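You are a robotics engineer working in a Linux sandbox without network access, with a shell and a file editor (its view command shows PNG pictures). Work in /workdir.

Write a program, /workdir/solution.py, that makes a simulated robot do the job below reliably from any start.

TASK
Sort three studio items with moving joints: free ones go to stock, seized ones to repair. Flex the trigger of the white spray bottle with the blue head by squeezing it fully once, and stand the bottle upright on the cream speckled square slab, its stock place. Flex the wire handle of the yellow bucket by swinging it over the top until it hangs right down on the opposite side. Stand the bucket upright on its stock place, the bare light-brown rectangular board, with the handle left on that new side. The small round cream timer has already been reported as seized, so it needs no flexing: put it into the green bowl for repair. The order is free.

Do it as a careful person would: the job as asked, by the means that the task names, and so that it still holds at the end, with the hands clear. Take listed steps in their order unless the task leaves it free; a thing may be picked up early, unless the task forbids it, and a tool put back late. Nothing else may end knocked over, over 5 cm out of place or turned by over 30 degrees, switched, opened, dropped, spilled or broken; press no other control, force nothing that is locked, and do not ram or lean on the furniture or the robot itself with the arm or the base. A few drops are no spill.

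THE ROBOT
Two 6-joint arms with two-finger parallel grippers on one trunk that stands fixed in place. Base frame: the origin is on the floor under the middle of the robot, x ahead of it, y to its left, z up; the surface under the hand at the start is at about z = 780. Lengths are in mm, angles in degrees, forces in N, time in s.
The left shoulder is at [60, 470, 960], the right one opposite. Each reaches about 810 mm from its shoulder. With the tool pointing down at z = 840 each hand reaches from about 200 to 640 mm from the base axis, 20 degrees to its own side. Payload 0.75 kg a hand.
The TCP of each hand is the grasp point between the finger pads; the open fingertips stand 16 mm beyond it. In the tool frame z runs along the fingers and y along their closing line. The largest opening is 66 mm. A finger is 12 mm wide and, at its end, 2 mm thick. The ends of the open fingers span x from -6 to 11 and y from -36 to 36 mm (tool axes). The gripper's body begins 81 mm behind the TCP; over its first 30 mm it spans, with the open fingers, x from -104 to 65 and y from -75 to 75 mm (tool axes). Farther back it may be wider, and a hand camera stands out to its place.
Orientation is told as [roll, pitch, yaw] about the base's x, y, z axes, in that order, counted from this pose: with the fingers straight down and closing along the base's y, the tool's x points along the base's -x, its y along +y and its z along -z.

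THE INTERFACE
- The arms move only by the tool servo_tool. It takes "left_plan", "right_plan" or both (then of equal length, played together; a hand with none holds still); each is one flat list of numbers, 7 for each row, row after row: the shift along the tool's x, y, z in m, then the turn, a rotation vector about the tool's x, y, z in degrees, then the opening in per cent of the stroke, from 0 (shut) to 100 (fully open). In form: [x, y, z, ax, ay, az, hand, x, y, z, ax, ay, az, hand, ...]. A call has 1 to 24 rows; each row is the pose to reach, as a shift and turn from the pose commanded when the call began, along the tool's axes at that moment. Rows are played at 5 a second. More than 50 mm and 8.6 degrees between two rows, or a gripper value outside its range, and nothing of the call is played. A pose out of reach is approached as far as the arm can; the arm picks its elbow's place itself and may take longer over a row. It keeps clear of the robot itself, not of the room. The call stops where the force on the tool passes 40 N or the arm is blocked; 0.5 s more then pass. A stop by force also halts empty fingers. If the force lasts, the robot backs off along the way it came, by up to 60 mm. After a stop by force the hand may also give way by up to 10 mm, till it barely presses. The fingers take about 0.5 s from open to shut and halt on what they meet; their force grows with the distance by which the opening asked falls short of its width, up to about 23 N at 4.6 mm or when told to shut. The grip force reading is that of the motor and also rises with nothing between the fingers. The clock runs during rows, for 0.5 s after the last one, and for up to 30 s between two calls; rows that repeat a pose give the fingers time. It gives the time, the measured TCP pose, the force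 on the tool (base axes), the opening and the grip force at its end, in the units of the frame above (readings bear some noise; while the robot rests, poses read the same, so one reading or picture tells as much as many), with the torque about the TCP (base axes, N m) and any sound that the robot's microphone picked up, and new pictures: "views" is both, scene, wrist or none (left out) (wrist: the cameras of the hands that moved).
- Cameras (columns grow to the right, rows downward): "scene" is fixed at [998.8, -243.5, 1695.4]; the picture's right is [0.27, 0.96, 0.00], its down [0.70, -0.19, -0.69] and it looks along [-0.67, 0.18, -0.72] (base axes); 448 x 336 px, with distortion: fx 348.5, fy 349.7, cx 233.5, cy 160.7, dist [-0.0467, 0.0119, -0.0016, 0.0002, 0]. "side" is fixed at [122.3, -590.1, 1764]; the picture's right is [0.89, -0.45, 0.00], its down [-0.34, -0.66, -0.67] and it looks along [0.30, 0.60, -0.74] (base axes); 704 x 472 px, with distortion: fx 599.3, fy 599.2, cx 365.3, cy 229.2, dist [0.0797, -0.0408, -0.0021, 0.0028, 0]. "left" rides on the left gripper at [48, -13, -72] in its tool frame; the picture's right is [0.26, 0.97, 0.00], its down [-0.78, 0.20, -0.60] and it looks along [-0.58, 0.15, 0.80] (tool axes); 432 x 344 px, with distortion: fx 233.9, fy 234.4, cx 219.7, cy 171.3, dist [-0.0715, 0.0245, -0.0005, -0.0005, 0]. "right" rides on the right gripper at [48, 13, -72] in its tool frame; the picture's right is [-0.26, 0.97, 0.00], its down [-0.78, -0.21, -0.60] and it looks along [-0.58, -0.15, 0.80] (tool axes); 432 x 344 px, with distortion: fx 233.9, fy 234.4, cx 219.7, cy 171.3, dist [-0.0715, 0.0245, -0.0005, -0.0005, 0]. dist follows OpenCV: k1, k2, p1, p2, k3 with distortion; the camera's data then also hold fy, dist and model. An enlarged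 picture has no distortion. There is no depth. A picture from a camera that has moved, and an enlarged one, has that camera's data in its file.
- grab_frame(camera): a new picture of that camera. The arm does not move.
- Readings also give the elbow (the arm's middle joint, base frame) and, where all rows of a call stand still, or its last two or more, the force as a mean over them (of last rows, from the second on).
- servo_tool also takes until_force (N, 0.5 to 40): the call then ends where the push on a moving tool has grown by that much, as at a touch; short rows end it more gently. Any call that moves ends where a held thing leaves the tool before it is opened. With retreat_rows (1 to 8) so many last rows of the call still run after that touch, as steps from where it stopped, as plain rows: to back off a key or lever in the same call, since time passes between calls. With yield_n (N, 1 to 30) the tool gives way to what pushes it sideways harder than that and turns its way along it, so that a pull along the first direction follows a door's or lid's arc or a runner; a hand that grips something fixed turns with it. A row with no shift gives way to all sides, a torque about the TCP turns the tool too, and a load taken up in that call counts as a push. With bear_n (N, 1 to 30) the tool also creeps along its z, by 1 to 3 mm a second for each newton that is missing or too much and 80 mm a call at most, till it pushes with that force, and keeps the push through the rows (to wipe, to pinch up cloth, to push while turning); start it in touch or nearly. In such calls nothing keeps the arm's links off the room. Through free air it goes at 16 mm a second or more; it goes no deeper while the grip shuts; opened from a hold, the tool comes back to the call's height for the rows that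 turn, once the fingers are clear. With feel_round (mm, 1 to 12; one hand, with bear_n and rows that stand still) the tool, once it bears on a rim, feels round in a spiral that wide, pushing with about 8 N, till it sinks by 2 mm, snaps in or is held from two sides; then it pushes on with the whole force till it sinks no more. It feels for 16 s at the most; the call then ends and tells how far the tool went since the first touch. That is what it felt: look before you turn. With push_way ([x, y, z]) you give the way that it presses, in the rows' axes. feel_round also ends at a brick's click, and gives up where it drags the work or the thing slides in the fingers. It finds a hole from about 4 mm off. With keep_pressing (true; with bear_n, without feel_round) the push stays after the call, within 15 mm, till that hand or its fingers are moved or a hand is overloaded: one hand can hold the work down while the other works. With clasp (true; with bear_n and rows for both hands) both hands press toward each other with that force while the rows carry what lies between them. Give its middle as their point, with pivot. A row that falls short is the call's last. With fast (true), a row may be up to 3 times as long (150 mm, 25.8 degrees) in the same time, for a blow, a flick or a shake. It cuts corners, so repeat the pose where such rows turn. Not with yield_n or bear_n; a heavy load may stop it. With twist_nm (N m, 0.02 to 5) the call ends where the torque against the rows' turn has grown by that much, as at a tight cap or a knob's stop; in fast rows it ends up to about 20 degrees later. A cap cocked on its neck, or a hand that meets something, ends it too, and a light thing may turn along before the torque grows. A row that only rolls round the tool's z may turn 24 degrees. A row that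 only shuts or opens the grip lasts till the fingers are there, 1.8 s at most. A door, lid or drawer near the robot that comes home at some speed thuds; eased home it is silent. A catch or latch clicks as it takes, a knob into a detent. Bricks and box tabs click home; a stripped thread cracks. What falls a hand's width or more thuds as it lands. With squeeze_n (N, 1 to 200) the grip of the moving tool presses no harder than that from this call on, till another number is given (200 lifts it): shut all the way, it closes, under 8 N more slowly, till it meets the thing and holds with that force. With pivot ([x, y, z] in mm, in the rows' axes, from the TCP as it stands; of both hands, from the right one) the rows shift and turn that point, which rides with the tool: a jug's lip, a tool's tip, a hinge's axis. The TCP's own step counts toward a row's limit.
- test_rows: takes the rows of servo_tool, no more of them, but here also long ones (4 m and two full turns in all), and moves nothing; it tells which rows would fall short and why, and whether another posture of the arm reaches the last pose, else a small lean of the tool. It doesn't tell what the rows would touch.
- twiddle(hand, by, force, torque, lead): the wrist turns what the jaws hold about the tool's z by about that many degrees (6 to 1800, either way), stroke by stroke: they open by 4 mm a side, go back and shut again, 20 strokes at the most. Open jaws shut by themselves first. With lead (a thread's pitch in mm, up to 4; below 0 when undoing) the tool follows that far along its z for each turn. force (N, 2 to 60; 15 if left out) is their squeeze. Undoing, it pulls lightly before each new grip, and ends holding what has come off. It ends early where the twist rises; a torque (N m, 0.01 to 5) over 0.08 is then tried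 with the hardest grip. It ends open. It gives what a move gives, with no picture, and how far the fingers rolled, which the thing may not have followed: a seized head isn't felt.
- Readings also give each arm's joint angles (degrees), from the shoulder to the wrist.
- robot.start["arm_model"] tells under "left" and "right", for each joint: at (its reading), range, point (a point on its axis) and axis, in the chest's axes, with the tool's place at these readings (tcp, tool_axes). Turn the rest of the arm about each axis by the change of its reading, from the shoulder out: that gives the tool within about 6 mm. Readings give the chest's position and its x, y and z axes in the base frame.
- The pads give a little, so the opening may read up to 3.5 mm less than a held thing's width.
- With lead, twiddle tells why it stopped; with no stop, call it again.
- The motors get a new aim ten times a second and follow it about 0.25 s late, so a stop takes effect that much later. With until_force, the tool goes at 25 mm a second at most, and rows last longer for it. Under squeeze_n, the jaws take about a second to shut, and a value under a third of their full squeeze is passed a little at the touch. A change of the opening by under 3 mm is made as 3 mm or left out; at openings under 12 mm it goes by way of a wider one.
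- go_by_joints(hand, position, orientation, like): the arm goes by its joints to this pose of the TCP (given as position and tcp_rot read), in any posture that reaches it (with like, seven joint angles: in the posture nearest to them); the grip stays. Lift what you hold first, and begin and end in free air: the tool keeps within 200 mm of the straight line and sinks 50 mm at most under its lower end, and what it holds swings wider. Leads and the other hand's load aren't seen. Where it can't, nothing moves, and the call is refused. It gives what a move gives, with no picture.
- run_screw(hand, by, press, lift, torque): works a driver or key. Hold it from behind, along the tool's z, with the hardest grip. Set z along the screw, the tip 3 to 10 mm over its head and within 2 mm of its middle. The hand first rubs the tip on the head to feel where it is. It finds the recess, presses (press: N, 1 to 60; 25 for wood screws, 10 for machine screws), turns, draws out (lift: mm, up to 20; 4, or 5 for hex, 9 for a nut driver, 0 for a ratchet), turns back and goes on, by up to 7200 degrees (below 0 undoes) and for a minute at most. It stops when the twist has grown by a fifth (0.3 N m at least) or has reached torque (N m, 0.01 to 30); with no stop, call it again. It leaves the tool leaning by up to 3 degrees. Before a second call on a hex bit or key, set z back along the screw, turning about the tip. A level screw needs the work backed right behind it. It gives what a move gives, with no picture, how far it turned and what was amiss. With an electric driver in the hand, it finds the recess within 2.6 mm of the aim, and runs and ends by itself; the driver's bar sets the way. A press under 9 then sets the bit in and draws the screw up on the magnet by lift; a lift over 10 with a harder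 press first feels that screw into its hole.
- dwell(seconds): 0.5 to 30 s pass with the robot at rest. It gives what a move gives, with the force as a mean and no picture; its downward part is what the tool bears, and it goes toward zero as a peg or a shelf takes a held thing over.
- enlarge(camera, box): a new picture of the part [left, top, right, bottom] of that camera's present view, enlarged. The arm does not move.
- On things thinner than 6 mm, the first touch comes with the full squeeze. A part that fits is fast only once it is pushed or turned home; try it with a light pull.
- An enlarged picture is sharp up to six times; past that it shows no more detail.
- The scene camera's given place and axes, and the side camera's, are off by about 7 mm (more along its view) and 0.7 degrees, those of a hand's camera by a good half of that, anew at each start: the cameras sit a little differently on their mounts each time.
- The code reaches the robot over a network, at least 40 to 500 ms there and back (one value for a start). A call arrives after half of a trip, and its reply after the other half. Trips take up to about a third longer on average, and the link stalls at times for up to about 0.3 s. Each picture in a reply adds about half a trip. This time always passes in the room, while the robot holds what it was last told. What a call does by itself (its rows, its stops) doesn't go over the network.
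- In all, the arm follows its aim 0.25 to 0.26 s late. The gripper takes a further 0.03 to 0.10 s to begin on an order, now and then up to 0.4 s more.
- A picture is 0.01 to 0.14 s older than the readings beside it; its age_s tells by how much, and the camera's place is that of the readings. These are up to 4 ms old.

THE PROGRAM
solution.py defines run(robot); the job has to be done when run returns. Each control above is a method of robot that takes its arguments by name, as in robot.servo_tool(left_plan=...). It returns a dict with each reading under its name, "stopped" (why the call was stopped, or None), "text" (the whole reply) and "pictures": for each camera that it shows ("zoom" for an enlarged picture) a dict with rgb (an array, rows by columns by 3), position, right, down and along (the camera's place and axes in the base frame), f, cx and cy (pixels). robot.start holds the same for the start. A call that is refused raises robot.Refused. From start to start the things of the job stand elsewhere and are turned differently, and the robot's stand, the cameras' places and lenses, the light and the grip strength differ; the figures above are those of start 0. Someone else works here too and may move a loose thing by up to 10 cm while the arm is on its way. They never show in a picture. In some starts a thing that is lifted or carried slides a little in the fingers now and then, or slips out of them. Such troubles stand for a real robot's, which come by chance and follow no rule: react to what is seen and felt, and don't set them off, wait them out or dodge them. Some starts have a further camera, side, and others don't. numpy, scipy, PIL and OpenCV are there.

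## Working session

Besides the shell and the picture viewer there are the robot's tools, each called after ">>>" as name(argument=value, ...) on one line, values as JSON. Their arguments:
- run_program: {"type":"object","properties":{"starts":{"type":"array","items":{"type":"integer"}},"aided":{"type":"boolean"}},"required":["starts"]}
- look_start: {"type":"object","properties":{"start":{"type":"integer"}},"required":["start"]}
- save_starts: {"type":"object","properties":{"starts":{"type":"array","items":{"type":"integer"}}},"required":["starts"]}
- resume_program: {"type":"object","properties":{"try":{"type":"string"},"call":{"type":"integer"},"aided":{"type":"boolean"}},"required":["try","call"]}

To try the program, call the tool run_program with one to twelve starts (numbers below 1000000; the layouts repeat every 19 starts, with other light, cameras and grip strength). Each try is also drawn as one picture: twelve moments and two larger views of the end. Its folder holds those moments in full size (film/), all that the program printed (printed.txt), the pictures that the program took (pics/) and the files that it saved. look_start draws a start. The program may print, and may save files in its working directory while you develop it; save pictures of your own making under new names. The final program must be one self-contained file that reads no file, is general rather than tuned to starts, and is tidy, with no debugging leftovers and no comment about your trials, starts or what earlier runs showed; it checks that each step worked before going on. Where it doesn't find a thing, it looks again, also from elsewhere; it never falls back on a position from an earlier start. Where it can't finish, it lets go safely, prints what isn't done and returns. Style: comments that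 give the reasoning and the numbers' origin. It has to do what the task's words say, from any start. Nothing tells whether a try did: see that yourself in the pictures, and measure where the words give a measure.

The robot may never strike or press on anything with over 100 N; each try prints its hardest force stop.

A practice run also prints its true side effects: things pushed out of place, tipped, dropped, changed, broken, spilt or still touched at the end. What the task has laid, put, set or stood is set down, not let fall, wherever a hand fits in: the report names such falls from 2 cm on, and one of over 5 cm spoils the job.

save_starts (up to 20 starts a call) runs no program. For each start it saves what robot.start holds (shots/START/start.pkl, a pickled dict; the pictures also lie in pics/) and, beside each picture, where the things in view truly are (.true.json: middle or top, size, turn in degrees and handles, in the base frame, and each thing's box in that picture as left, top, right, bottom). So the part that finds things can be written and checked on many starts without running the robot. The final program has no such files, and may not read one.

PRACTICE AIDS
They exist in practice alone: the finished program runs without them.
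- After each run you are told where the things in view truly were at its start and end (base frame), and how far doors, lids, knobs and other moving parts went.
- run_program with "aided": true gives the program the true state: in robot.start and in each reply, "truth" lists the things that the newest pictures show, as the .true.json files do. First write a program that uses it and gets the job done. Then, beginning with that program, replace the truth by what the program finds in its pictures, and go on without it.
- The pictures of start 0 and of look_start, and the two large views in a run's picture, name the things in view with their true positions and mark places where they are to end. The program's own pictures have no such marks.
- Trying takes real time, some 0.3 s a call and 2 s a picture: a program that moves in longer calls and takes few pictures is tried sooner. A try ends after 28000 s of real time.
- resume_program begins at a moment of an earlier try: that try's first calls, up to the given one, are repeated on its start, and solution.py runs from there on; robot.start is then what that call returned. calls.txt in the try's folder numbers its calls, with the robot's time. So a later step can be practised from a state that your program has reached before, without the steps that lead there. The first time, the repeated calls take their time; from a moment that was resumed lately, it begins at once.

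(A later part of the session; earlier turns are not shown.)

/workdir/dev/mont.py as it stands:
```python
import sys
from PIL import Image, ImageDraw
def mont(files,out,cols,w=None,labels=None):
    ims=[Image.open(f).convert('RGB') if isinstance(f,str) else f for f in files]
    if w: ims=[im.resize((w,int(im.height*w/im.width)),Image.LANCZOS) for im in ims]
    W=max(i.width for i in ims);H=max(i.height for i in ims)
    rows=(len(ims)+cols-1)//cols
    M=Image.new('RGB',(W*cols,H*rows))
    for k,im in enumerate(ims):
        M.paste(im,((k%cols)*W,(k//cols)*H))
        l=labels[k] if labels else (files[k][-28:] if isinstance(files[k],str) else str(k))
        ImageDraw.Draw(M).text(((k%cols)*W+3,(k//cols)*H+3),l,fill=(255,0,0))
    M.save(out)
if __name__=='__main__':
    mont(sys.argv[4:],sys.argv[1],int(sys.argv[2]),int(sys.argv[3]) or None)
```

View /workdir/dev/m.png

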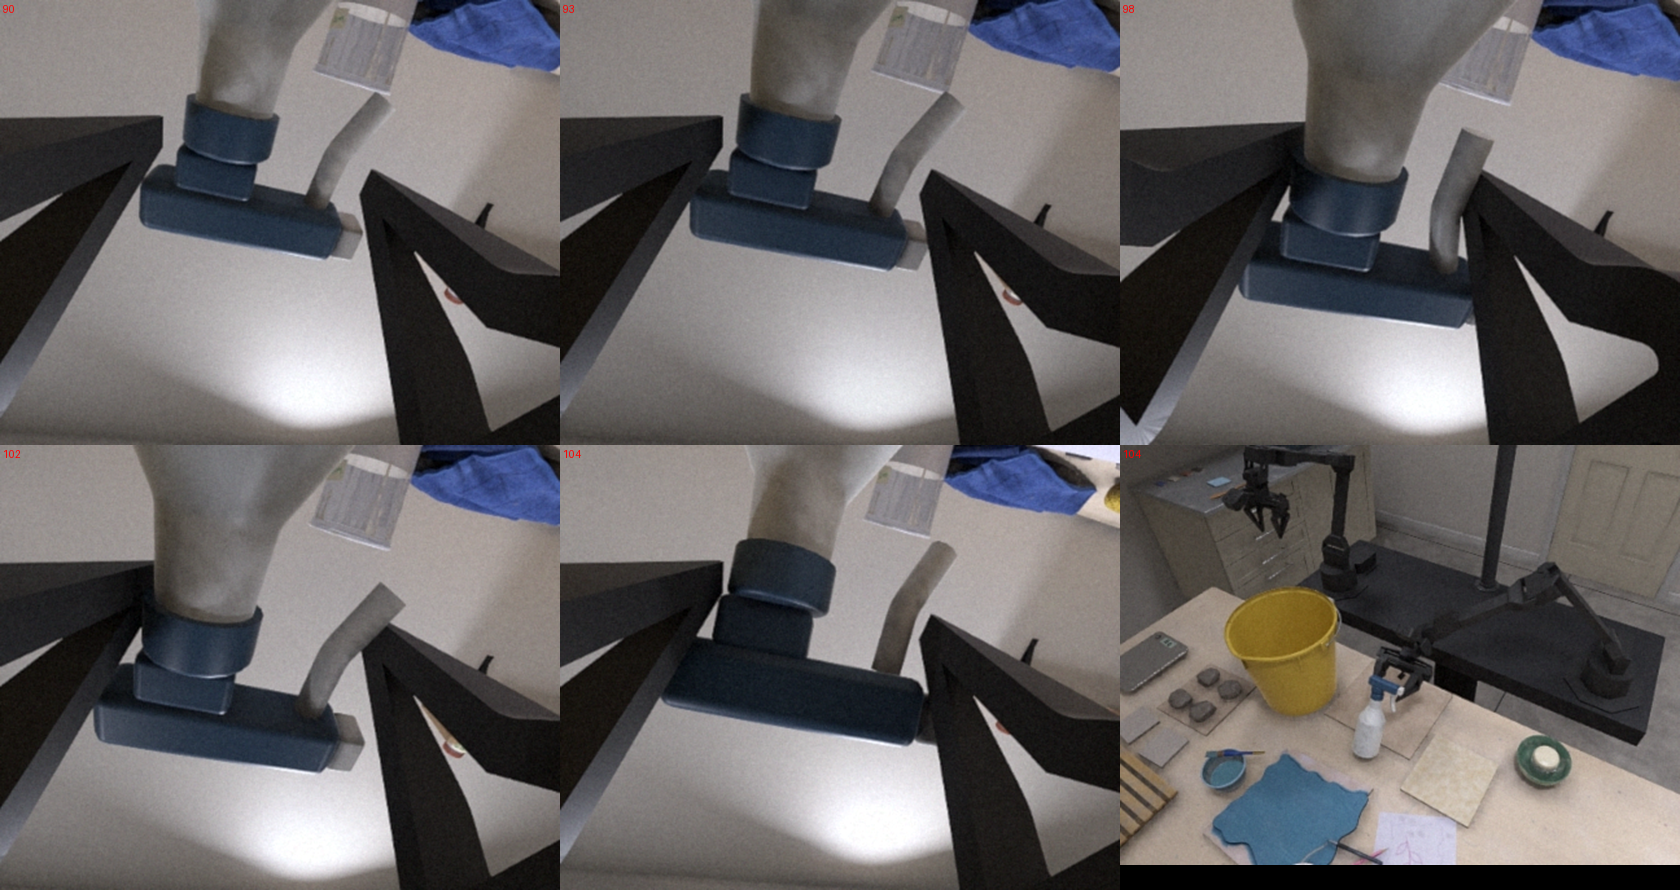

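```bash
cd /workdir; cat > solution.py <<'E'
def run(robot):
    s=robot.start
    print(s['left_position'],s['left_tcp_rot'],s['left_joint angles'],s['left_wrist_force'])
    robot.grab_frame(camera="left")
    for i in range(5):
        s=robot.servo_tool(left_plan=[0,0,-0.005,0,0,0,100]*2,views='wrist')
        print(s['left_position'],s['left_tcp_rot'],s['left_joint angles'],s['left_wrist_force'],[(t['centre'],t.get('tilt')) for t in s['truth'] if t['name']=='water sprayer'])
E
```

```text
(no output)
```

>>> resume_program(try="020_start5", call=103, aided=true)

```text
start 5: the program ran to its end; ended at 99 s after 6 calls; force stops 0; side effects: mister trigger is still touched; picture: runs/022_start5/film.png
truly, at the start (base frame, mm): kitchen timer middle [313.0, 160.0, 797.0], turned 102.0 degrees; scrap bowl middle [373.0, 400.0, 806.0], turned 15.0 degrees; reclaim bucket handle middle [347.0, -290.0, 1018.0], turned to 93.0 degrees (shut 93.0, open -93.0); trigger of the water sprayer middle [570.0, 42.0, 939.0], turned to -0.0 degrees (shut 0.0, open 22.0); water sprayer middle [570.0, 13.0, 882.0], turned -90.0 degrees; kiln shelf middle [510.0, 220.0, 785.0], turned -90.0 degrees; reclaim bucket middle [480.0, -290.0, 912.0], turned -90.0 degrees; spare board middle [400.0, -30.0, 783.0], turned -90.0 degrees
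truly, at the end (base frame, mm): kitchen timer middle [375.0, 404.0, 804.0], turned 143.0 degrees; scrap bowl middle [373.0, 400.0, 806.0], turned 15.0 degrees; reclaim bucket handle middle [347.0, -290.0, 1018.0], turned to 93.0 degrees (shut 93.0, open -93.0); trigger of the water sprayer middle [534.0, 41.0, 942.0], turned to -0.0 degrees (shut 0.0, open 22.0); water sprayer middle [547.0, 12.0, 886.0], turned -89.0 degrees; kiln shelf middle [510.0, 220.0, 785.0], turned -90.0 degrees; reclaim bucket middle [480.0, -290.0, 912.0], turned -90.0 degrees; spare board middle [400.0, -30.0, 783.0], turned -90.0 degrees; clay slab middle [778.0, -46.0, 796.0], turned -90.0 degrees; ware board middle [777.0, -58.0, 783.0], turned -90.0 degrees; sgraffito tool middle [773.0, 124.0, 794.0], turned -80.0 degrees; pencil middle [772.0, 151.0, 784.0], turned -33.0 degrees; paper pattern middle [720.0, 240.0, 781.0], its own corners [[591.0, 277.0, 780.0], [668.0, 119.0, 780.0], [839.0, 202.0, 786.0], [777.0, 330.0, 787.0]], 100% lying open; slip brush middle [752.0, -242.0, 841.0], turned -56.0 degrees; slip cup middle [792.0, -242.0, 808.0], turned -90.0 degrees; steel stylus middle [817.0, 239.0, 782.0], turned -77.0 degrees
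truly, parts that move: reclaim bucket handle turns from 93 (shut) to -93 (open) degrees: 93 at the start, 93 to 93 on the way, 93 at the end; trigger of the water sprayer turns from 0 (shut) to 22 (open) degrees: -0 at the start, -0 to 22 on the way, -0 at the end; dial turns from 0 (shut) to 355 (open) degrees: 0 at the start, 0 to 0 on the way, 0 at the end
[544.9, 9.8, 948.9] [41.3, -82.6, -40.4] [58.3, 52.3, 0.0, 62.9, 81.6, -60.1, -69.0] [14.2, -20.7, -8.3]
[540.6, 9.9, 949.6] [42.3, -82.4, -41.4] [58.7, 51.8, 0.0, 63.8, 81.6, -60.4, -68.9] [13.7, -20.1, -8.5] [([561.0, 12.0, 884.0], 5)]
[534.8, 9.4, 950.5] [43.7, -82.2, -42.8] [59.3, 51.1, 0.0, 64.9, 81.7, -61.0, -68.8] [14.7, -21.3, -8.2] [([557.0, 12.0, 885.0], 7)]
[530.2, 8.9, 950.9] [44.3, -82.1, -43.3] [59.7, 50.7, 0.0, 65.7, 81.7, -61.5, -68.5] [14.7, -21.3, -8.9] [([554.0, 12.0, 886.0], 9)]
[524.7, 9.1, 951.2] [43.8, -82.1, -42.9] [60.2, 50.1, 0.0, 66.8, 81.7, -62.0, -68.0] [13.3, -21.0, -7.7] [([551.0, 12.0, 886.0], 11)]
[520.2, 9.1, 951.4] [43.4, -82.2, -42.5] [60.7, 49.6, 0.0, 67.7, 81.8, -62.5, -67.5] [13.1, -20.2, -7.4] [([547.0, 12.0, 886.0], 13)]
```

```bash
cd /workdir/runs; cat 022_start5/printed.txt; python3 ../dev/mont.py ../dev/m.png 3 500 022_start5/pics/*left.png
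```

```text
[544.9, 9.8, 948.9] [41.3, -82.6, -40.4] [58.3, 52.3, 0.0, 62.9, 81.6, -60.1, -69.0] [14.2, -20.7, -8.3]
[540.6, 9.9, 949.6] [42.3, -82.4, -41.4] [58.7, 51.8, 0.0, 63.8, 81.6, -60.4, -68.9] [13.7, -20.1, -8.5] [([561.0, 12.0, 884.0], 5)]
[534.8, 9.4, 950.5] [43.7, -82.2, -42.8] [59.3, 51.1, 0.0, 64.9, 81.7, -61.0, -68.8] [14.7, -21.3, -8.2] [([557.0, 12.0, 885.0], 7)]
[530.2, 8.9, 950.9] [44.3, -82.1, -43.3] [59.7, 50.7, 0.0, 65.7, 81.7, -61.5, -68.5] [14.7, -21.3, -8.9] [([554.0, 12.0, 886.0], 9)]
[524.7, 9.1, 951.2] [43.8, -82.1, -42.9] [60.2, 50.1, 0.0, 66.8, 81.7, -62.0, -68.0] [13.3, -21.0, -7.7] [([551.0, 12.0, 886.0], 11)]
[520.2, 9.1, 951.4] [43.4, -82.2, -42.5] [60.7, 49.6, 0.0, 67.7, 81.8, -62.5, -67.5] [13.1, -20.2, -7.4] [([547.0, 12.0, 886.0], 13)]
```

View /workdir/dev/m.png

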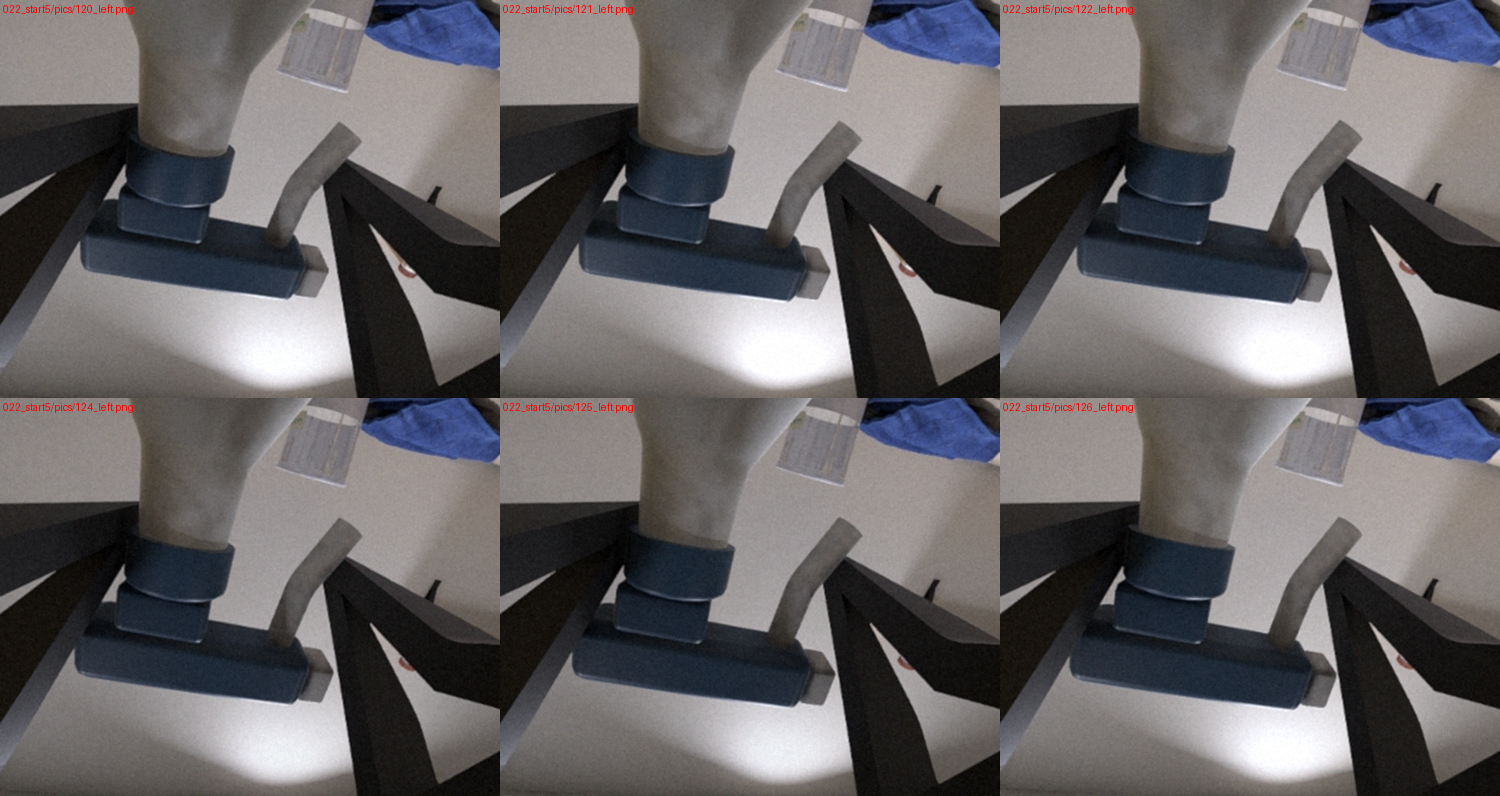

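```bash
cd /workdir; cat > solution.py <<'E'
def run(robot):
    s=robot.start
    print(s['left_position'],s['left_tcp_rot'])
    for n in (1,2,3,4,6,8,10,13,16,20,200):
        s=robot.servo_tool(left_plan=[0,0,0,0,0,0,0]*8,views='wrist',squeeze_n=n)
        print(n,s['left_position'],s['left_finger_gap'],s['left_finger_force'],[(t['name'][:7],t['centre'],t.get('tilt'),t.get('now')) for t in s['truth'] if 'water sprayer' in t['name']])
E
```

```text
(no output)
```

>>> resume_program(try="020_start5", call=96, aided=true)

```text
start 5: the program ran to its end; ended at 111 s after 11 calls; force stops 0; side effects: mister is still touched; mister trigger is still touched; picture: runs/023_start5/film.png
truly, at the start (base frame, mm): kitchen timer middle [313.0, 160.0, 797.0], turned 102.0 degrees; scrap bowl middle [373.0, 400.0, 806.0], turned 15.0 degrees; reclaim bucket handle middle [347.0, -290.0, 1018.0], turned to 93.0 degrees (shut 93.0, open -93.0); trigger of the water sprayer middle [570.0, 42.0, 939.0], turned to -0.0 degrees (shut 0.0, open 22.0); water sprayer middle [570.0, 13.0, 882.0], turned -90.0 degrees; kiln shelf middle [510.0, 220.0, 785.0], turned -90.0 degrees; reclaim bucket middle [480.0, -290.0, 912.0], turned -90.0 degrees; spare board middle [400.0, -30.0, 783.0], turned -90.0 degrees
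truly, at the end (base frame, mm): kitchen timer middle [375.0, 404.0, 804.0], turned 143.0 degrees; scrap bowl middle [373.0, 400.0, 806.0], turned 15.0 degrees; reclaim bucket handle middle [347.0, -290.0, 1018.0], turned to 93.0 degrees (shut 93.0, open -93.0); trigger of the water sprayer middle [570.0, 38.0, 940.0], turned to 22.0 degrees (shut 0.0, open 22.0); water sprayer middle [570.0, 19.0, 882.0], turned -90.0 degrees; kiln shelf middle [510.0, 220.0, 785.0], turned -90.0 degrees; reclaim bucket middle [480.0, -290.0, 912.0], turned -90.0 degrees; spare board middle [400.0, -30.0, 783.0], turned -90.0 degrees; clay slab middle [778.0, -46.0, 796.0], turned -90.0 degrees; ware board middle [777.0, -58.0, 783.0], turned -90.0 degrees; sgraffito tool middle [773.0, 124.0, 794.0], turned -80.0 degrees; pencil middle [772.0, 151.0, 784.0], turned -33.0 degrees; paper pattern middle [720.0, 240.0, 781.0], its own corners [[591.0, 277.0, 780.0], [668.0, 119.0, 780.0], [839.0, 202.0, 786.0], [777.0, 330.0, 787.0]], 100% lying open; slip brush middle [752.0, -242.0, 841.0], turned -56.0 degrees; slip cup middle [792.0, -242.0, 808.0], turned -90.0 degrees; steel stylus middle [817.0, 239.0, 782.0], turned -77.0 degrees
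truly, parts that move: reclaim bucket handle turns from 93 (shut) to -93 (open) degrees: 93 at the start, 93 to 93 on the way, 93 at the end; trigger of the water sprayer turns from 0 (shut) to 22 (open) degrees: -0 at the start, -0 to 22 on the way, 22 at the end; dial turns from 0 (shut) to 355 (open) degrees: 0 at the start, 0 to 0 on the way, 0 at the end
[552.9, 10.6, 947.5] [41.2, -83.2, -40.4]
1 [553.2, 10.3, 947.5] 63.8 2.1 [('trigger', [571.0, 42.0, 939.0], None, 3.2), ('water s', [570.0, 14.0, 882.0], 0, None)]
2 [553.2, 10.1, 947.5] 63.8 2.0 [('trigger', [571.0, 42.0, 939.0], None, 3.3), ('water s', [571.0, 14.0, 882.0], 0, None)]
3 [553.3, 10.1, 947.5] 63.6 2.4 [('trigger', [571.0, 41.0, 939.0], None, 3.3), ('water s', [571.0, 13.0, 882.0], 0, None)]
4 [553.2, 9.9, 947.4] 63.2 1.9 [('trigger', [571.0, 41.0, 939.0], None, 3.8), ('water s', [570.0, 13.0, 882.0], 0, None)]
6 [553.1, 9.3, 947.2] 60.4 3.1 [('trigger', [571.0, 40.0, 939.0], None, 7.8), ('water s', [570.0, 14.0, 882.0], 0, None)]
8 [553.0, 9.0, 947.4] 55.1 5.9 [('trigger', [571.0, 39.0, 939.0], None, 15.8), ('water s', [570.0, 16.0, 882.0], 1, None)]
10 [552.6, 8.8, 947.4] 52.5 7.6 [('trigger', [570.0, 38.0, 939.0], None, 19.5), ('water s', [570.0, 17.0, 882.0], 1, None)]
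13 [552.6, 8.8, 947.4] 51.9 9.8 [('trigger', [570.0, 38.0, 939.0], None, 20.8), ('water s', [570.0, 17.0, 882.0], 1, None)]
16 [552.6, 9.1, 946.8] 50.8 15.2 [('trigger', [570.0, 38.0, 940.0], None, 22.0), ('water s', [570.0, 19.0, 882.0], 0, None)]
20 [552.6, 8.9, 946.7] 50.8 19.4 [('trigger', [570.0, 38.0, 940.0], None, 22.0), ('water s', [570.0, 19.0, 882.0], 0, None)]
200 [552.7, 9.0, 946.8] 50.7 31.2 [('trigger', [570.0, 38.0, 940.0], None, 22.0), ('water s', [570.0, 19.0, 882.0], 0, None)]
```

```bash
cd /workdir/runs; cut -c1-190 020_start11/log.txt | grep -v "sight" | head -130
```

```text
32 0s confirm bowl True
37 28s travel left p [219.3 328.9 998.9] q [ 42. -26. 127.  -0.  80.   0.] gap 65.9 grip 0.1 F [11.2 -6.6  5.2]
38 28s   track timer off 3.2 [269.1 281.9 777.  -41.7  -1.    1.   -0.1] sup 0.92
40 31s   track timer off 2.9 [268.6 281.8 779.9 -41.9  -1.5   1.    0.1] sup 0.94
42 33s   track timer off 1.2 [268.1 282.9 779.9 -41.8  -1.5   1.4   0.3] sup 0.99
45 36s   track timer off 0.7 [267.6 282.6 780.2 -41.7  -1.5   1.4   0.2] sup 0.99
45 36s close_in timer err [-0.2  0.9 -0.8]
47 38s   track timer off 0.3 [267.7 282.5 780.  -41.7  -1.5   1.2   0.1] sup 0.94
49 43s fingers left (0,) {} p [267.5 282.1 815.8] q [ 44.   7. 135.  -3.  39.   4.] gap 60.7 grip 33.1 F [-1.1  0.5  7.3]
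52 48s picked ('timer', 62.0, 78.5) p [267.2 283.1 894.2] q [ 43.  -5. 129.  -2.  56.   3.] gap 60.5 grip 32.3 F [ -1.5  -1.  -11.7]
53 48s   TRUE timer [265. 285. 852. -47.   1.]
56 52s   TRUE timer [283. 421. 851. -18.   2.]
56 52s   track bowl off 5.2 [271.1 429.3 781.3 -12.   -1.5   1.    0. ] sup 0.69
58 54s   TRUE timer [270. 427. 842. -17.   2.]
58 54s   track bowl off 1.2 [271.1 428.2 781.1 -12.   -1.6   0.8   0.5] sup 0.72
58 54s close_in bowl err [ 0.4  0.5 -0.2]
60 59s STOP stopped in row 3 (left hand): the force on the tool changed by as much as was asked; the commanded pose now li
61 61s STOP stopped in row 3 (left hand): the force on the tool changed by as much as was asked; the commanded pose now li
61 61s PRINT timer into the bowl: the load came to rest too high; looking again
66 70s STOP stopped in row 3 (left hand): the force on the tool changed by as much as was asked; the commanded pose now li
67 71s STOP stopped in row 3 (left hand): the force on the tool changed by as much as was asked; the commanded pose now li
67 71s PRINT the load came to rest too high
68 73s fingers left (66.0,) {} p [272.4 277.7 846.7] q [ 44.   2. 133.  -3.  44.   4.] gap 65.9 grip 0.0 F [-4.3  4.9 -2.1]
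69 73s   TRUE timer [271. 280. 804. -46.   0.]
69 73s   TRUE bowl [271. 284. 806. -19.   0.]
71 80s travel left p [ 300.1  470.4 1155.7] q [ -1. -19.  91.   1. 109.  -1.] gap 65.9 grip 0.1 F [ 1.1 -0.9 -8.9]
79 80s confirm bowl False
83 80s PRINT done: timer into the bowl
85 80s confirm slab True
92 104s travel left p [402.6 108.5 964.9] q [ 69.  27. 109.  80. -73. -43.] gap 65.9 grip 0.0 F [ 0.1 -3.9  5.3]
93 104s   track bottle off 15.7 [513.6  86.3 784.5  89.1  -3.2   0.1   1.5] sup 0.84
95 107s   track bottle off 1.5 [513.   86.9 783.2  89.   -3.3   0.7   1.7] sup 0.83
97 109s   track bottle off 0.8 [512.9  87.4 782.6  89.1  -3.5   0.5   1.8] sup 0.73
99 111s   track bottle off 0.2 [512.9  87.6 782.6  89.1  -3.6   0.4   1.8] sup 0.76
103 115s   track bottle off 0.3 [513.1  87.7 782.4  89.1  -3.7   0.3   1.9] sup 0.70
103 115s close_in bottle err [-0.   0.3  0.8]
107 123s fingers left (0,) {} p [509.5 104.  943.6] q [ 56.  36.  97.  69. -62. -46.] gap 51.2 grip 32.7 F [-7.2  9.5  3.1]
108 123s   TRUE bottle [521. 120. 882. -91.   0.]
108 123s   TRUE trigger [22.]
109 125s fingers left (0,) {} p [509.7 103.8 943.6] q [ 56.  36.  97.  69. -62. -46.] gap 51.2 grip 32.6 F [-6.   7.7  3.5]
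111 128s fingers left (66.0,) {} p [510.3 104.  944.1] q [ 56.  36.  97.  69. -62. -47.] gap 65.9 grip 0.1 F [-3.9  5.5  1.2]
112 128s   TRUE bottle [521. 112. 882. -90.   0.]
112 128s   TRUE trigger [-0.]
117 145s travel left p [ 296.7  469.1 1160.8] q [ -0. -20.  91.   0. 109.  -0.] gap 65.9 grip 0.1 F [-1.5 -1.5 -5.9]
118 145s   TRUE bottle [521. 111. 882. -92.   0.]
119 145s confirm slab True
126 164s travel left p [398.9  98.5 943.8] q [ 69.  30. 109.  79. -72. -41.] gap 44.1 grip 0.0 F [ 1.6 -3.8  4.2]
127 164s   track bottle off 15.4 [513.9  84.2 782.9  87.   -3.    0.8   1.4] sup 0.77
129 166s   track bottle off 0.9 [513.2  84.5 782.4  86.8  -3.4   0.7   1.5] sup 0.77
131 168s   track bottle off 1.0 [513.3  85.3 781.9  86.4  -3.5   1.    1.5] sup 0.72
131 168s close_in bottle err [-1.2  0.9  0. ]
133 173s fingers left (0,) {} p [511.   84.9 928.3] q [ 56.  39.  95.  67. -60. -46.] gap 28.6 grip 33.2 F [-8.9 11.6  4.3]
136 177s picked ('bottle', 30.0, 32.0) p [510.8  85.2 960.6] q [ 56.  35.  94.  69. -59. -50.] gap 28.6 grip 33.0 F [  2.2  -4.9 -13.1]
137 177s   TRUE bottle [521. 110. 914. -92.   0.]
139 183s   TRUE bottle [468. 404. 914. -72.   2.]
140 183s confirm slab True
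142 188s STOP stopped in row 8 (left hand): the force on the tool changed by as much as was asked; the commanded pose now li
142 188s set_down level 937.6 p [465.2 377.6 937.8] q [ 35.  18. 140.  55. -73. -20.] gap 28.6 grip 33.0 F [ 0.7  0.4 -2.8]
143 188s   TRUE bottle [467. 404. 893. -72.   2.]
144 191s fingers left (44.0,) {} p [465.2 377.7 937.7] q [ 35.  18. 140.  55. -73. -20.] gap 43.7 grip 0.1 F [ 0.1 -1.2 -0.2]
145 191s   TRUE bottle [470. 404. 892. -72.   0.]
148 206s travel left p [ 295.5  469.9 1161. ] q [  0. -20.  91.   0. 109.  -0.] gap 43.7 grip 0.0 F [-6.1 -0.5 -9.3]
150 206s confirm slab True
158 206s PRINT done: spray bottle flexed and on the slab
160 206s confirm board True
167 225s travel right p [ 172.1 -153.9 1086.2] q [ 98.   4. 100. -54. 104.  17.] gap 65.9 grip 0.1 F [0.1 2.4 5.6]
168 225s   track bucket off 55.6 [ 486.2 -172.2  782.7    0.1    0.4   -1.    -0.3] sup 0.61
168 225s look_for_handle (-1, 0, 60) -93.0 -60 best 0.65
168 225s plan right (array([ 435.2, -194.4,  780.4,  -60. ]), 1, 35, 35, 0)
169 228s travel right p [ 243.4  -18.2 1075.3] q [ 88.  34.  59. -64. 106.  29.] gap 65.9 grip 0.1 F [  0.9 -21.5  -4. ]
170 228s   track bucket+h off None [ 435.2 -194.4  780.4  -60.     0.     0.     0. ] sup 0.27
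170 228s PRINT bucket handle swung over and bucket on the board: the bucket is no longer where it was; looking again
171 231s fingers right (66.0,) {} p [ 244.   -18.3 1075.3] q [ 88.  34.  59. -64. 106.  30.] gap 65.9 grip 0.0 F [ -0.4 -19.   -3.5]
175 241s travel right p [ 297.4 -471.  1155.8] q [ -0. -20.  92.   0. 109.   0.] gap 65.9 grip 0.0 F [8.4 0.9 7.2]
177 241s confirm board True
184 250s travel left p [ 342.8   55.9 1083.6] q [ 45.  -1. 106.  59.  33.  26.] gap 65.5 grip 0.1 F [1.8 0.8 6.1]
185 250s   track bucket off 14.6 [ 421.4 -197.9  782.9  -60.1   -2.7    3.1    1.1] sup 0.79
185 250s look_for_handle (-1, np.int64(-60), 24) None -60 best 0.19
187 257s travel left p [ 300.2  470.7 1155.9] q [ -0. -19.  91.   0. 109.  -0.] gap 65.5 grip 0.0 F [ 2.4 -1.6 -7.1]
189 265s travel right p [ 410.5 -322.2 1231.2] q [  -6.   -6.   87. -114.  -90.   -9.] gap 65.9 grip 0.0 F [-4.2  3.3 -3.4]
190 265s   track bucket off 13.5 [ 427.9 -183.1  779.7  -59.9    0.    -0.6   -0.2] sup 0.52
190 265s look_for_handle (0, np.int64(-60), 24) None -60 best 0.56
193 280s travel right p [ 532.4 -441.3 1085.3] q [-15.  38.  48.  59. 117. 161.] gap 65.9 grip 0.0 F [-23.8   8.2  -6.7]
194 280s   track bucket off 59.4 [ 391.  -155.   784.9  -59.9    0.6    0.9   -0.3] sup 0.69
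194 280s look_for_handle (1, np.int64(-60), 24) None -60 best 0.02
194 280s PRINT bucket handle swung over and bucket on the board: the bucket's handle is not to be seen; looking again
195 282s fingers right (66.0,) {} p [ 532.5 -441.6 1085.5] q [-15.  38.  47.  59. 117. 161.] gap 65.9 grip 0.0 F [-19.5   7.1  -6.1]
199 292s travel right p [ 300.7 -472.5 1157.1] q [ -1. -19.  91.   0. 109.  -0.] gap 65.9 grip 0.0 F [10.2 -1.4  9.7]
201 292s confirm board True
208 300s travel left p [ 338.4   55.9 1088.7] q [ 46.  -2. 106.  58.  32.  28.] gap 65.5 grip 0.0 F [ 3.6 -0.9  7. ]
209 300s   track bucket off 15.1 [ 420.3 -196.8  779.5  -60.    -2.2    3.4    1.1] sup 0.79
209 300s look_for_handle (-1, np.int64(-60), 24) None -60 best 0.17
211 307s travel left p [ 301.5  470.1 1154.5] q [ -0. -19.  91.   1. 109.  -0.] gap 65.5 grip 0.1 F [-0.6 -1.2 -9.2]
213 316s travel right p [ 409.  -320.8 1229.1] q [  -5.   -6.   87. -115.  -90.   -9.] gap 65.9 grip 0.1 F [-11.5   2.6  -9.7]
214 316s   track bucket off 13.7 [ 428.1 -182.7  779.5  -60.     0.1   -0.7   -0.1] sup 0.52
214 316s look_for_handle (0, np.int64(-60), 24) None -60 best 0.56
217 330s travel right p [ 533.3 -441.3 1084.9] q [-16.  38.  48.  59. 116. 161.] gap 65.9 grip 0.1 F [-14.8   6.3  -3.2]
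218 330s   track bucket off 54.5 [ 395.  -158.2  786.6  -59.8    0.7    1.    -0.4] sup 0.68
218 330s look_for_handle (1, np.int64(-60), 24) None -60 best 0.03
218 330s PRINT bucket handle swung over and bucket on the board: the bucket's handle is not to be seen; looking again
219 333s fingers right (66.0,) {} p [ 533.4 -441.6 1084.9] q [-16.  38.  48.  59. 116. 161.] gap 65.9 grip 0.1 F [-12.3   5.   -3.7]
223 342s travel right p [ 300.6 -470.6 1157.1] q [ -0. -19.  91.   0. 109.   0.] gap 65.9 grip 0.0 F [10.6 -1.9 10. ]
225 342s confirm board True
232 351s travel left p [ 337.8   55.7 1087.3] q [ 46.  -2. 106.  58.  32.  27.] gap 65.5 grip 0.0 F [1.4 0.7 7. ]
233 351s   track bucket off 15.5 [ 419.9 -196.6  779.3  -59.9   -2.1    3.4    1.1] sup 0.79
233 351s look_for_handle (-1, np.int64(-60), 24) None -60 best 0.16
235 358s travel left p [ 299.5  469.5 1157.9] q [  0. -19.  91.   0. 109.   0.] gap 65.5 grip 0.1 F [ 1.9 -1.8 -9.3]
237 367s travel right p [ 408.5 -321.7 1230.7] q [  -6.   -6.   87. -114.  -91.   -9.] gap 65.9 grip 0.1 F [-10.4   2.7  -8.9]
238 367s   track bucket off 14.0 [ 428.3 -182.2  779.5  -60.     0.1   -0.7   -0.1] sup 0.51
238 367s look_for_handle (0, np.int64(-60), 24) None -60 best 0.60
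241 381s travel right p [ 533.  -441.9 1086. ] q [-16.  38.  48.  60. 117. 161.] gap 65.9 grip 0.0 F [-15.7   4.3  -3.6]
242 381s   track bucket off 55.9 [ 392.5 -158.8  786.6  -60.1    0.7    1.2   -0.1] sup 0.66
242 381s look_for_handle (1, np.int64(-60), 24) None -60 best 0.04
242 381s PRINT bucket handle swung over and bucket on the board: the bucket's handle is not to be seen; looking again
243 383s fingers right (66.0,) {} p [ 533.  -442.1 1086. ] q [-16.  38.  48.  60. 117. 161.] gap 65.9 grip 0.0 F [-14.    4.3  -2.7]
247 393s travel right p [ 301.7 -471.3 1156.9] q [ -0. -19.  91.   0. 109.   0.] gap 65.9 grip 0.0 F [10.6 -1.7 10.8]
249 393s confirm board True
256 401s travel left p [ 338.5   56.3 1087.4] q [ 46.  -2. 106.  58.  32.  27.] gap 65.5 grip 0.0 F [ 3.3 -0.5  7.8]
257 401s   track bucket off 15.2 [ 420.2 -196.3  779.3  -60.    -2.1    3.4    1.1] sup 0.80
257 401s look_for_handle (-1, np.int64(-60), 24) None -60 best 0.16
259 408s travel left p [ 300.6  468.6 1154.1] q [ -0. -19.  92.   1. 108.  -0.] gap 65.5 grip 0.2 F [  0.9  -1.5 -10.5]
261 417s travel right p [ 409.3 -321.2 1230. ] q [  -6.   -6.   87. -115.  -91.   -9.] gap 65.9 grip 0.0 F [-10.5   2.3  -7.9]
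262 417s   track bucket off 13.5 [ 428.  -182.9  779.6  -60.     0.1   -0.7   -0.1] sup 0.51
262 417s look_for_handle (0, np.int64(-60), 24) None -60 best 0.56
265 431s travel right p [ 532.4 -442.2 1086.2] q [-16.  38.  48.  60. 117. 160.] gap 65.9 grip 0.2 F [-15.2   6.2  -3.8]
266 431s   track bucket off 57.8 [ 392.4 -156.1  786.5  -59.8    0.7    1.2   -0.4] sup 0.67
266 431s look_for_handle (1, np.int64(-60), 24) None -60 best 0.02
266 431s PRINT bucket handle swung over and bucket on the board: the bucket's handle is not to be seen; looking again
267 434s fingers right (66.0,) {} p [ 532.4 -442.4 1086.2] q [-16.  38.  48.  60. 117. 161.] gap 65.9 grip 0.1 F [-13.2   4.4  -3.7]
271 443s travel right p [ 300.3 -471.3 1156.7] q [ -0. -19.  91.   0. 109.   0.] gap 65.9 grip 0.1 F [10.2 -2.   9.6]
```

```bash
cd /workdir/runs; python3 ../dev/mont.py ../dev/m.png 4 432 020_start11/v{168,170,185,190,194}.jpg 020_start5/v{462,466,473,479,484,486,488}.jpg;  cut -c1-190 020_start7/log.txt | grep -v "sight" | awk '/done: spray/{f=1} f' | head -70
```

```text
201 252s PRINT done: spray bottle flexed and on the slab
203 252s confirm board True
208 266s travel right p [ 267.  -307.7 1082.2] q [ 79. -25. 130. -60.  88.   7.] gap 66.0 grip 0.0 F [ 2.1 11.2  3.2]
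209 266s   track bucket off 7.7 [ 535.3 -348.8  780.2    0.     2.8    1.3   -0. ] sup 0.74
209 266s look_for_handle (-1, 0, 60) -93.0 0 best 0.99
209 266s plan right (array([ 527.7, -347.6,  780.9,    0. ]), 1, -15, -35, -35)
210 267s travel right p [ 264.3 -308.3 1085.1] q [ 80. -25. 129. -60.  89.   7.] gap 66.0 grip 0.1 F [ 4.   0.  -8.8]
211 267s   track bucket+h off 11.4 [ 538.  -347.   785.6   -0.3    3.1    0.5    0.2] sup 0.82
213 270s   track bucket+h off 6.4 [ 534.2 -343.   788.7   -0.7    2.6    1.     0.3] sup 0.58
215 272s   track bucket+h off 1.0 [ 534.9 -342.4  788.5   -0.5    2.7    1.1    0.3] sup 0.57
217 273s   track bucket+h off 1.1 [ 534.8 -341.4  788.    -0.3    2.8    1.2    0.2] sup 0.57
217 273s close_in bucket err [ 0.2 -0.7  0.9]
219 275s   track bucket+h off 0.7 [ 535.4 -341.6  787.9   -0.3    2.9    1.2    0.2] sup 0.57
221 282s fingers right (30.0,) {} p [ 410.7 -334.  1108.1] q [ 48. -17. 122. -73.  62.  -4.] gap 30.0 grip 0.1 F [-0.4  0.5 -7.8]
222 282s   TRUE bucket [ 529. -342.  912.  -88.    0.]
222 282s   TRUE handle [59.2]
224 285s   TRUE handle [37.4]
224 285s   roller score 0.56 [ -1.2   0.  -12. ] -> [  0.1  -1.1 -14.3] sup 0.36
226 288s   TRUE handle [14.9]
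226 288s   roller score 0.48 [  2.   3. -12.] -> [  5.6   6.1 -16.9] sup 0.38
228 290s   TRUE handle [-4.9]
228 290s   roller score 0.48 [  2.  -3. -12.] -> [  7.7   1.8 -16.7] sup 0.52
230 290s confirm board True
232 294s fingers right (0,) {} p [ 536.2 -335.5 1181.5] q [  -0.    8.   73.   47.   72. -110.] gap 0.0 grip 16.3 F [-11.6   1.8  -6.7]
233 294s   TRUE handle [-93.]
233 294s PRINT bucket handle swung over and bucket on the board: the fingers missed the handle; looking again
234 296s fingers right (14.0,) {} p [ 536.3 -335.4 1181.6] q [  -0.    8.   73.   47.   72. -110.] gap 13.9 grip 0.0 F [-2.1  0.3  0.7]
237 305s travel right p [ 300.1 -470.2 1159.3] q [ -0. -20.  91.   0. 109.  -0.] gap 13.9 grip 0.1 F [ 9.6 -1.1  7.9]
239 305s confirm board True
244 311s travel right p [ 410.  -310.5 1237.6] q [ 49. -13.  90. -55.  77. -32.] gap 65.3 grip 0.1 F [-8.1 -8.6 -9.4]
245 311s   track bucket off 28.7 [ 541.3 -374.   776.2   -0.3   -0.2   -0.4    0.1] sup 0.35
245 311s look_for_handle (0, np.float64(-0.31948922350967734), 24) None -0.31948922350967734 best 0.44
245 311s look_for_handle (1, np.float64(-0.31948922350967734), 24) None -0.31948922350967734 best 0.00
246 314s travel right p [ 264.8 -307.2 1084.4] q [ 80. -24. 130. -60.  90.   8.] gap 65.3 grip 0.1 F [ 4.7 10.7  2.9]
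247 314s   track bucket off 6.9 [ 532.7 -350.8  779.5   -0.2    2.9    1.5   -0.1] sup 0.73
247 314s look_for_handle (-1, np.float64(-0.31948922350967734), 24) None -0.31948922350967734 best 0.00
247 314s PRINT bucket handle swung over and bucket on the board: the bucket's handle is not to be seen; looking again
248 316s fingers right (66.0,) {} p [ 264.7 -307.5 1084.1] q [ 80. -24. 130. -60.  90.   8.] gap 65.3 grip 0.1 F [4.2 8.9 1.5]
251 324s travel right p [ 298.  -469.3 1158.3] q [  0. -20.  91.   0. 109.  -0.] gap 65.3 grip 0.0 F [-8.1  1.4 -9.6]
253 324s confirm board True
258 330s travel right p [ 409.6 -308.2 1239.3] q [ 50. -13.  89. -56.  78. -32.] gap 65.3 grip 0.1 F [-5.1 -5.9 -6. ]
259 330s   track bucket off None [ 525.9 -350.1  780.8   -0.3    0.     0.     0. ] sup 0.31
259 330s PRINT bucket handle swung over and bucket on the board: the bucket is no longer where it was; looking again
260 332s fingers right (66.0,) {} p [ 409.8 -307.7 1239.8] q [ 50. -13.  89. -56.  78. -32.] gap 65.3 grip 0.0 F [-5.5 -5.7 -5. ]
263 339s travel right p [ 302.8 -467.9 1158.2] q [  1. -19.  90.  -0. 109.   0.] gap 65.3 grip 0.1 F [10.9  1.3  7.9]
265 339s confirm board True
270 345s travel right p [ 409.2 -311.2 1239.1] q [ 49. -13.  90. -56.  77. -32.] gap 65.3 grip 0.1 F [-5.5 -6.7 -6.1]
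271 345s   track bucket off None [ 525.9 -350.1  780.9   -0.3    0.     0.     0. ] sup 0.33
271 345s PRINT bucket handle swung over and bucket on the board: the bucket is no longer where it was; looking again
272 347s fingers right (66.0,) {} p [ 409.3 -310.9 1239.5] q [ 49. -13.  90. -56.  77. -32.] gap 65.3 grip 0.0 F [-4.9 -5.7 -5.3]
275 354s travel right p [ 302.3 -468.7 1157.3] q [  0. -19.  91.   0. 109.  -0.] gap 65.3 grip 0.0 F [11.5  1.1  7.8]
277 354s confirm board True
282 361s travel right p [ 407.6 -310.6 1241.2] q [ 50. -14.  90. -56.  78. -31.] gap 65.3 grip 0.0 F [-3.8 -5.4 -3.2]
283 361s   track bucket off None [ 526.  -350.1  780.8   -0.3    0.     0.     0. ] sup 0.33
283 361s PRINT bucket handle swung over and bucket on the board: the bucket is no longer where it was; looking again
284 363s fingers right (66.0,) {} p [ 408.  -310.2 1241.2] q [ 50. -13.  90. -56.  78. -31.] gap 65.3 grip 0.0 F [-4.3 -3.4 -2.1]
287 370s travel right p [ 302.  -468.  1157.7] q [  0. -19.  90.   0. 109.   0.] gap 65.3 grip 0.0 F [10.5  1.   8.7]
289 370s confirm board True
294 376s travel right p [ 407.1 -312.  1239.8] q [ 50. -14.  90. -56.  78. -31.] gap 65.3 grip 0.2 F [-6.5 -7.2 -7.9]
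295 376s   track bucket off None [ 525.9 -350.1  780.8   -0.3    0.     0.     0. ] sup 0.34
295 376s PRINT bucket handle swung over and bucket on the board: the bucket is no longer where it was; looking again
296 378s fingers right (66.0,) {} p [ 407.5 -311.4 1239.9] q [ 50. -14.  90. -56.  78. -32.] gap 65.3 grip 0.0 F [-5.7 -7.8 -7.1]
299 386s travel right p [ 301.9 -471.6 1159.3] q [ -0. -19.  90.  -0. 109.  -0.] gap 65.3 grip 0.0 F [10.5  1.4  9.5]
299 386s PRINT NOT done: bucket handle swung over and bucket on the board
```

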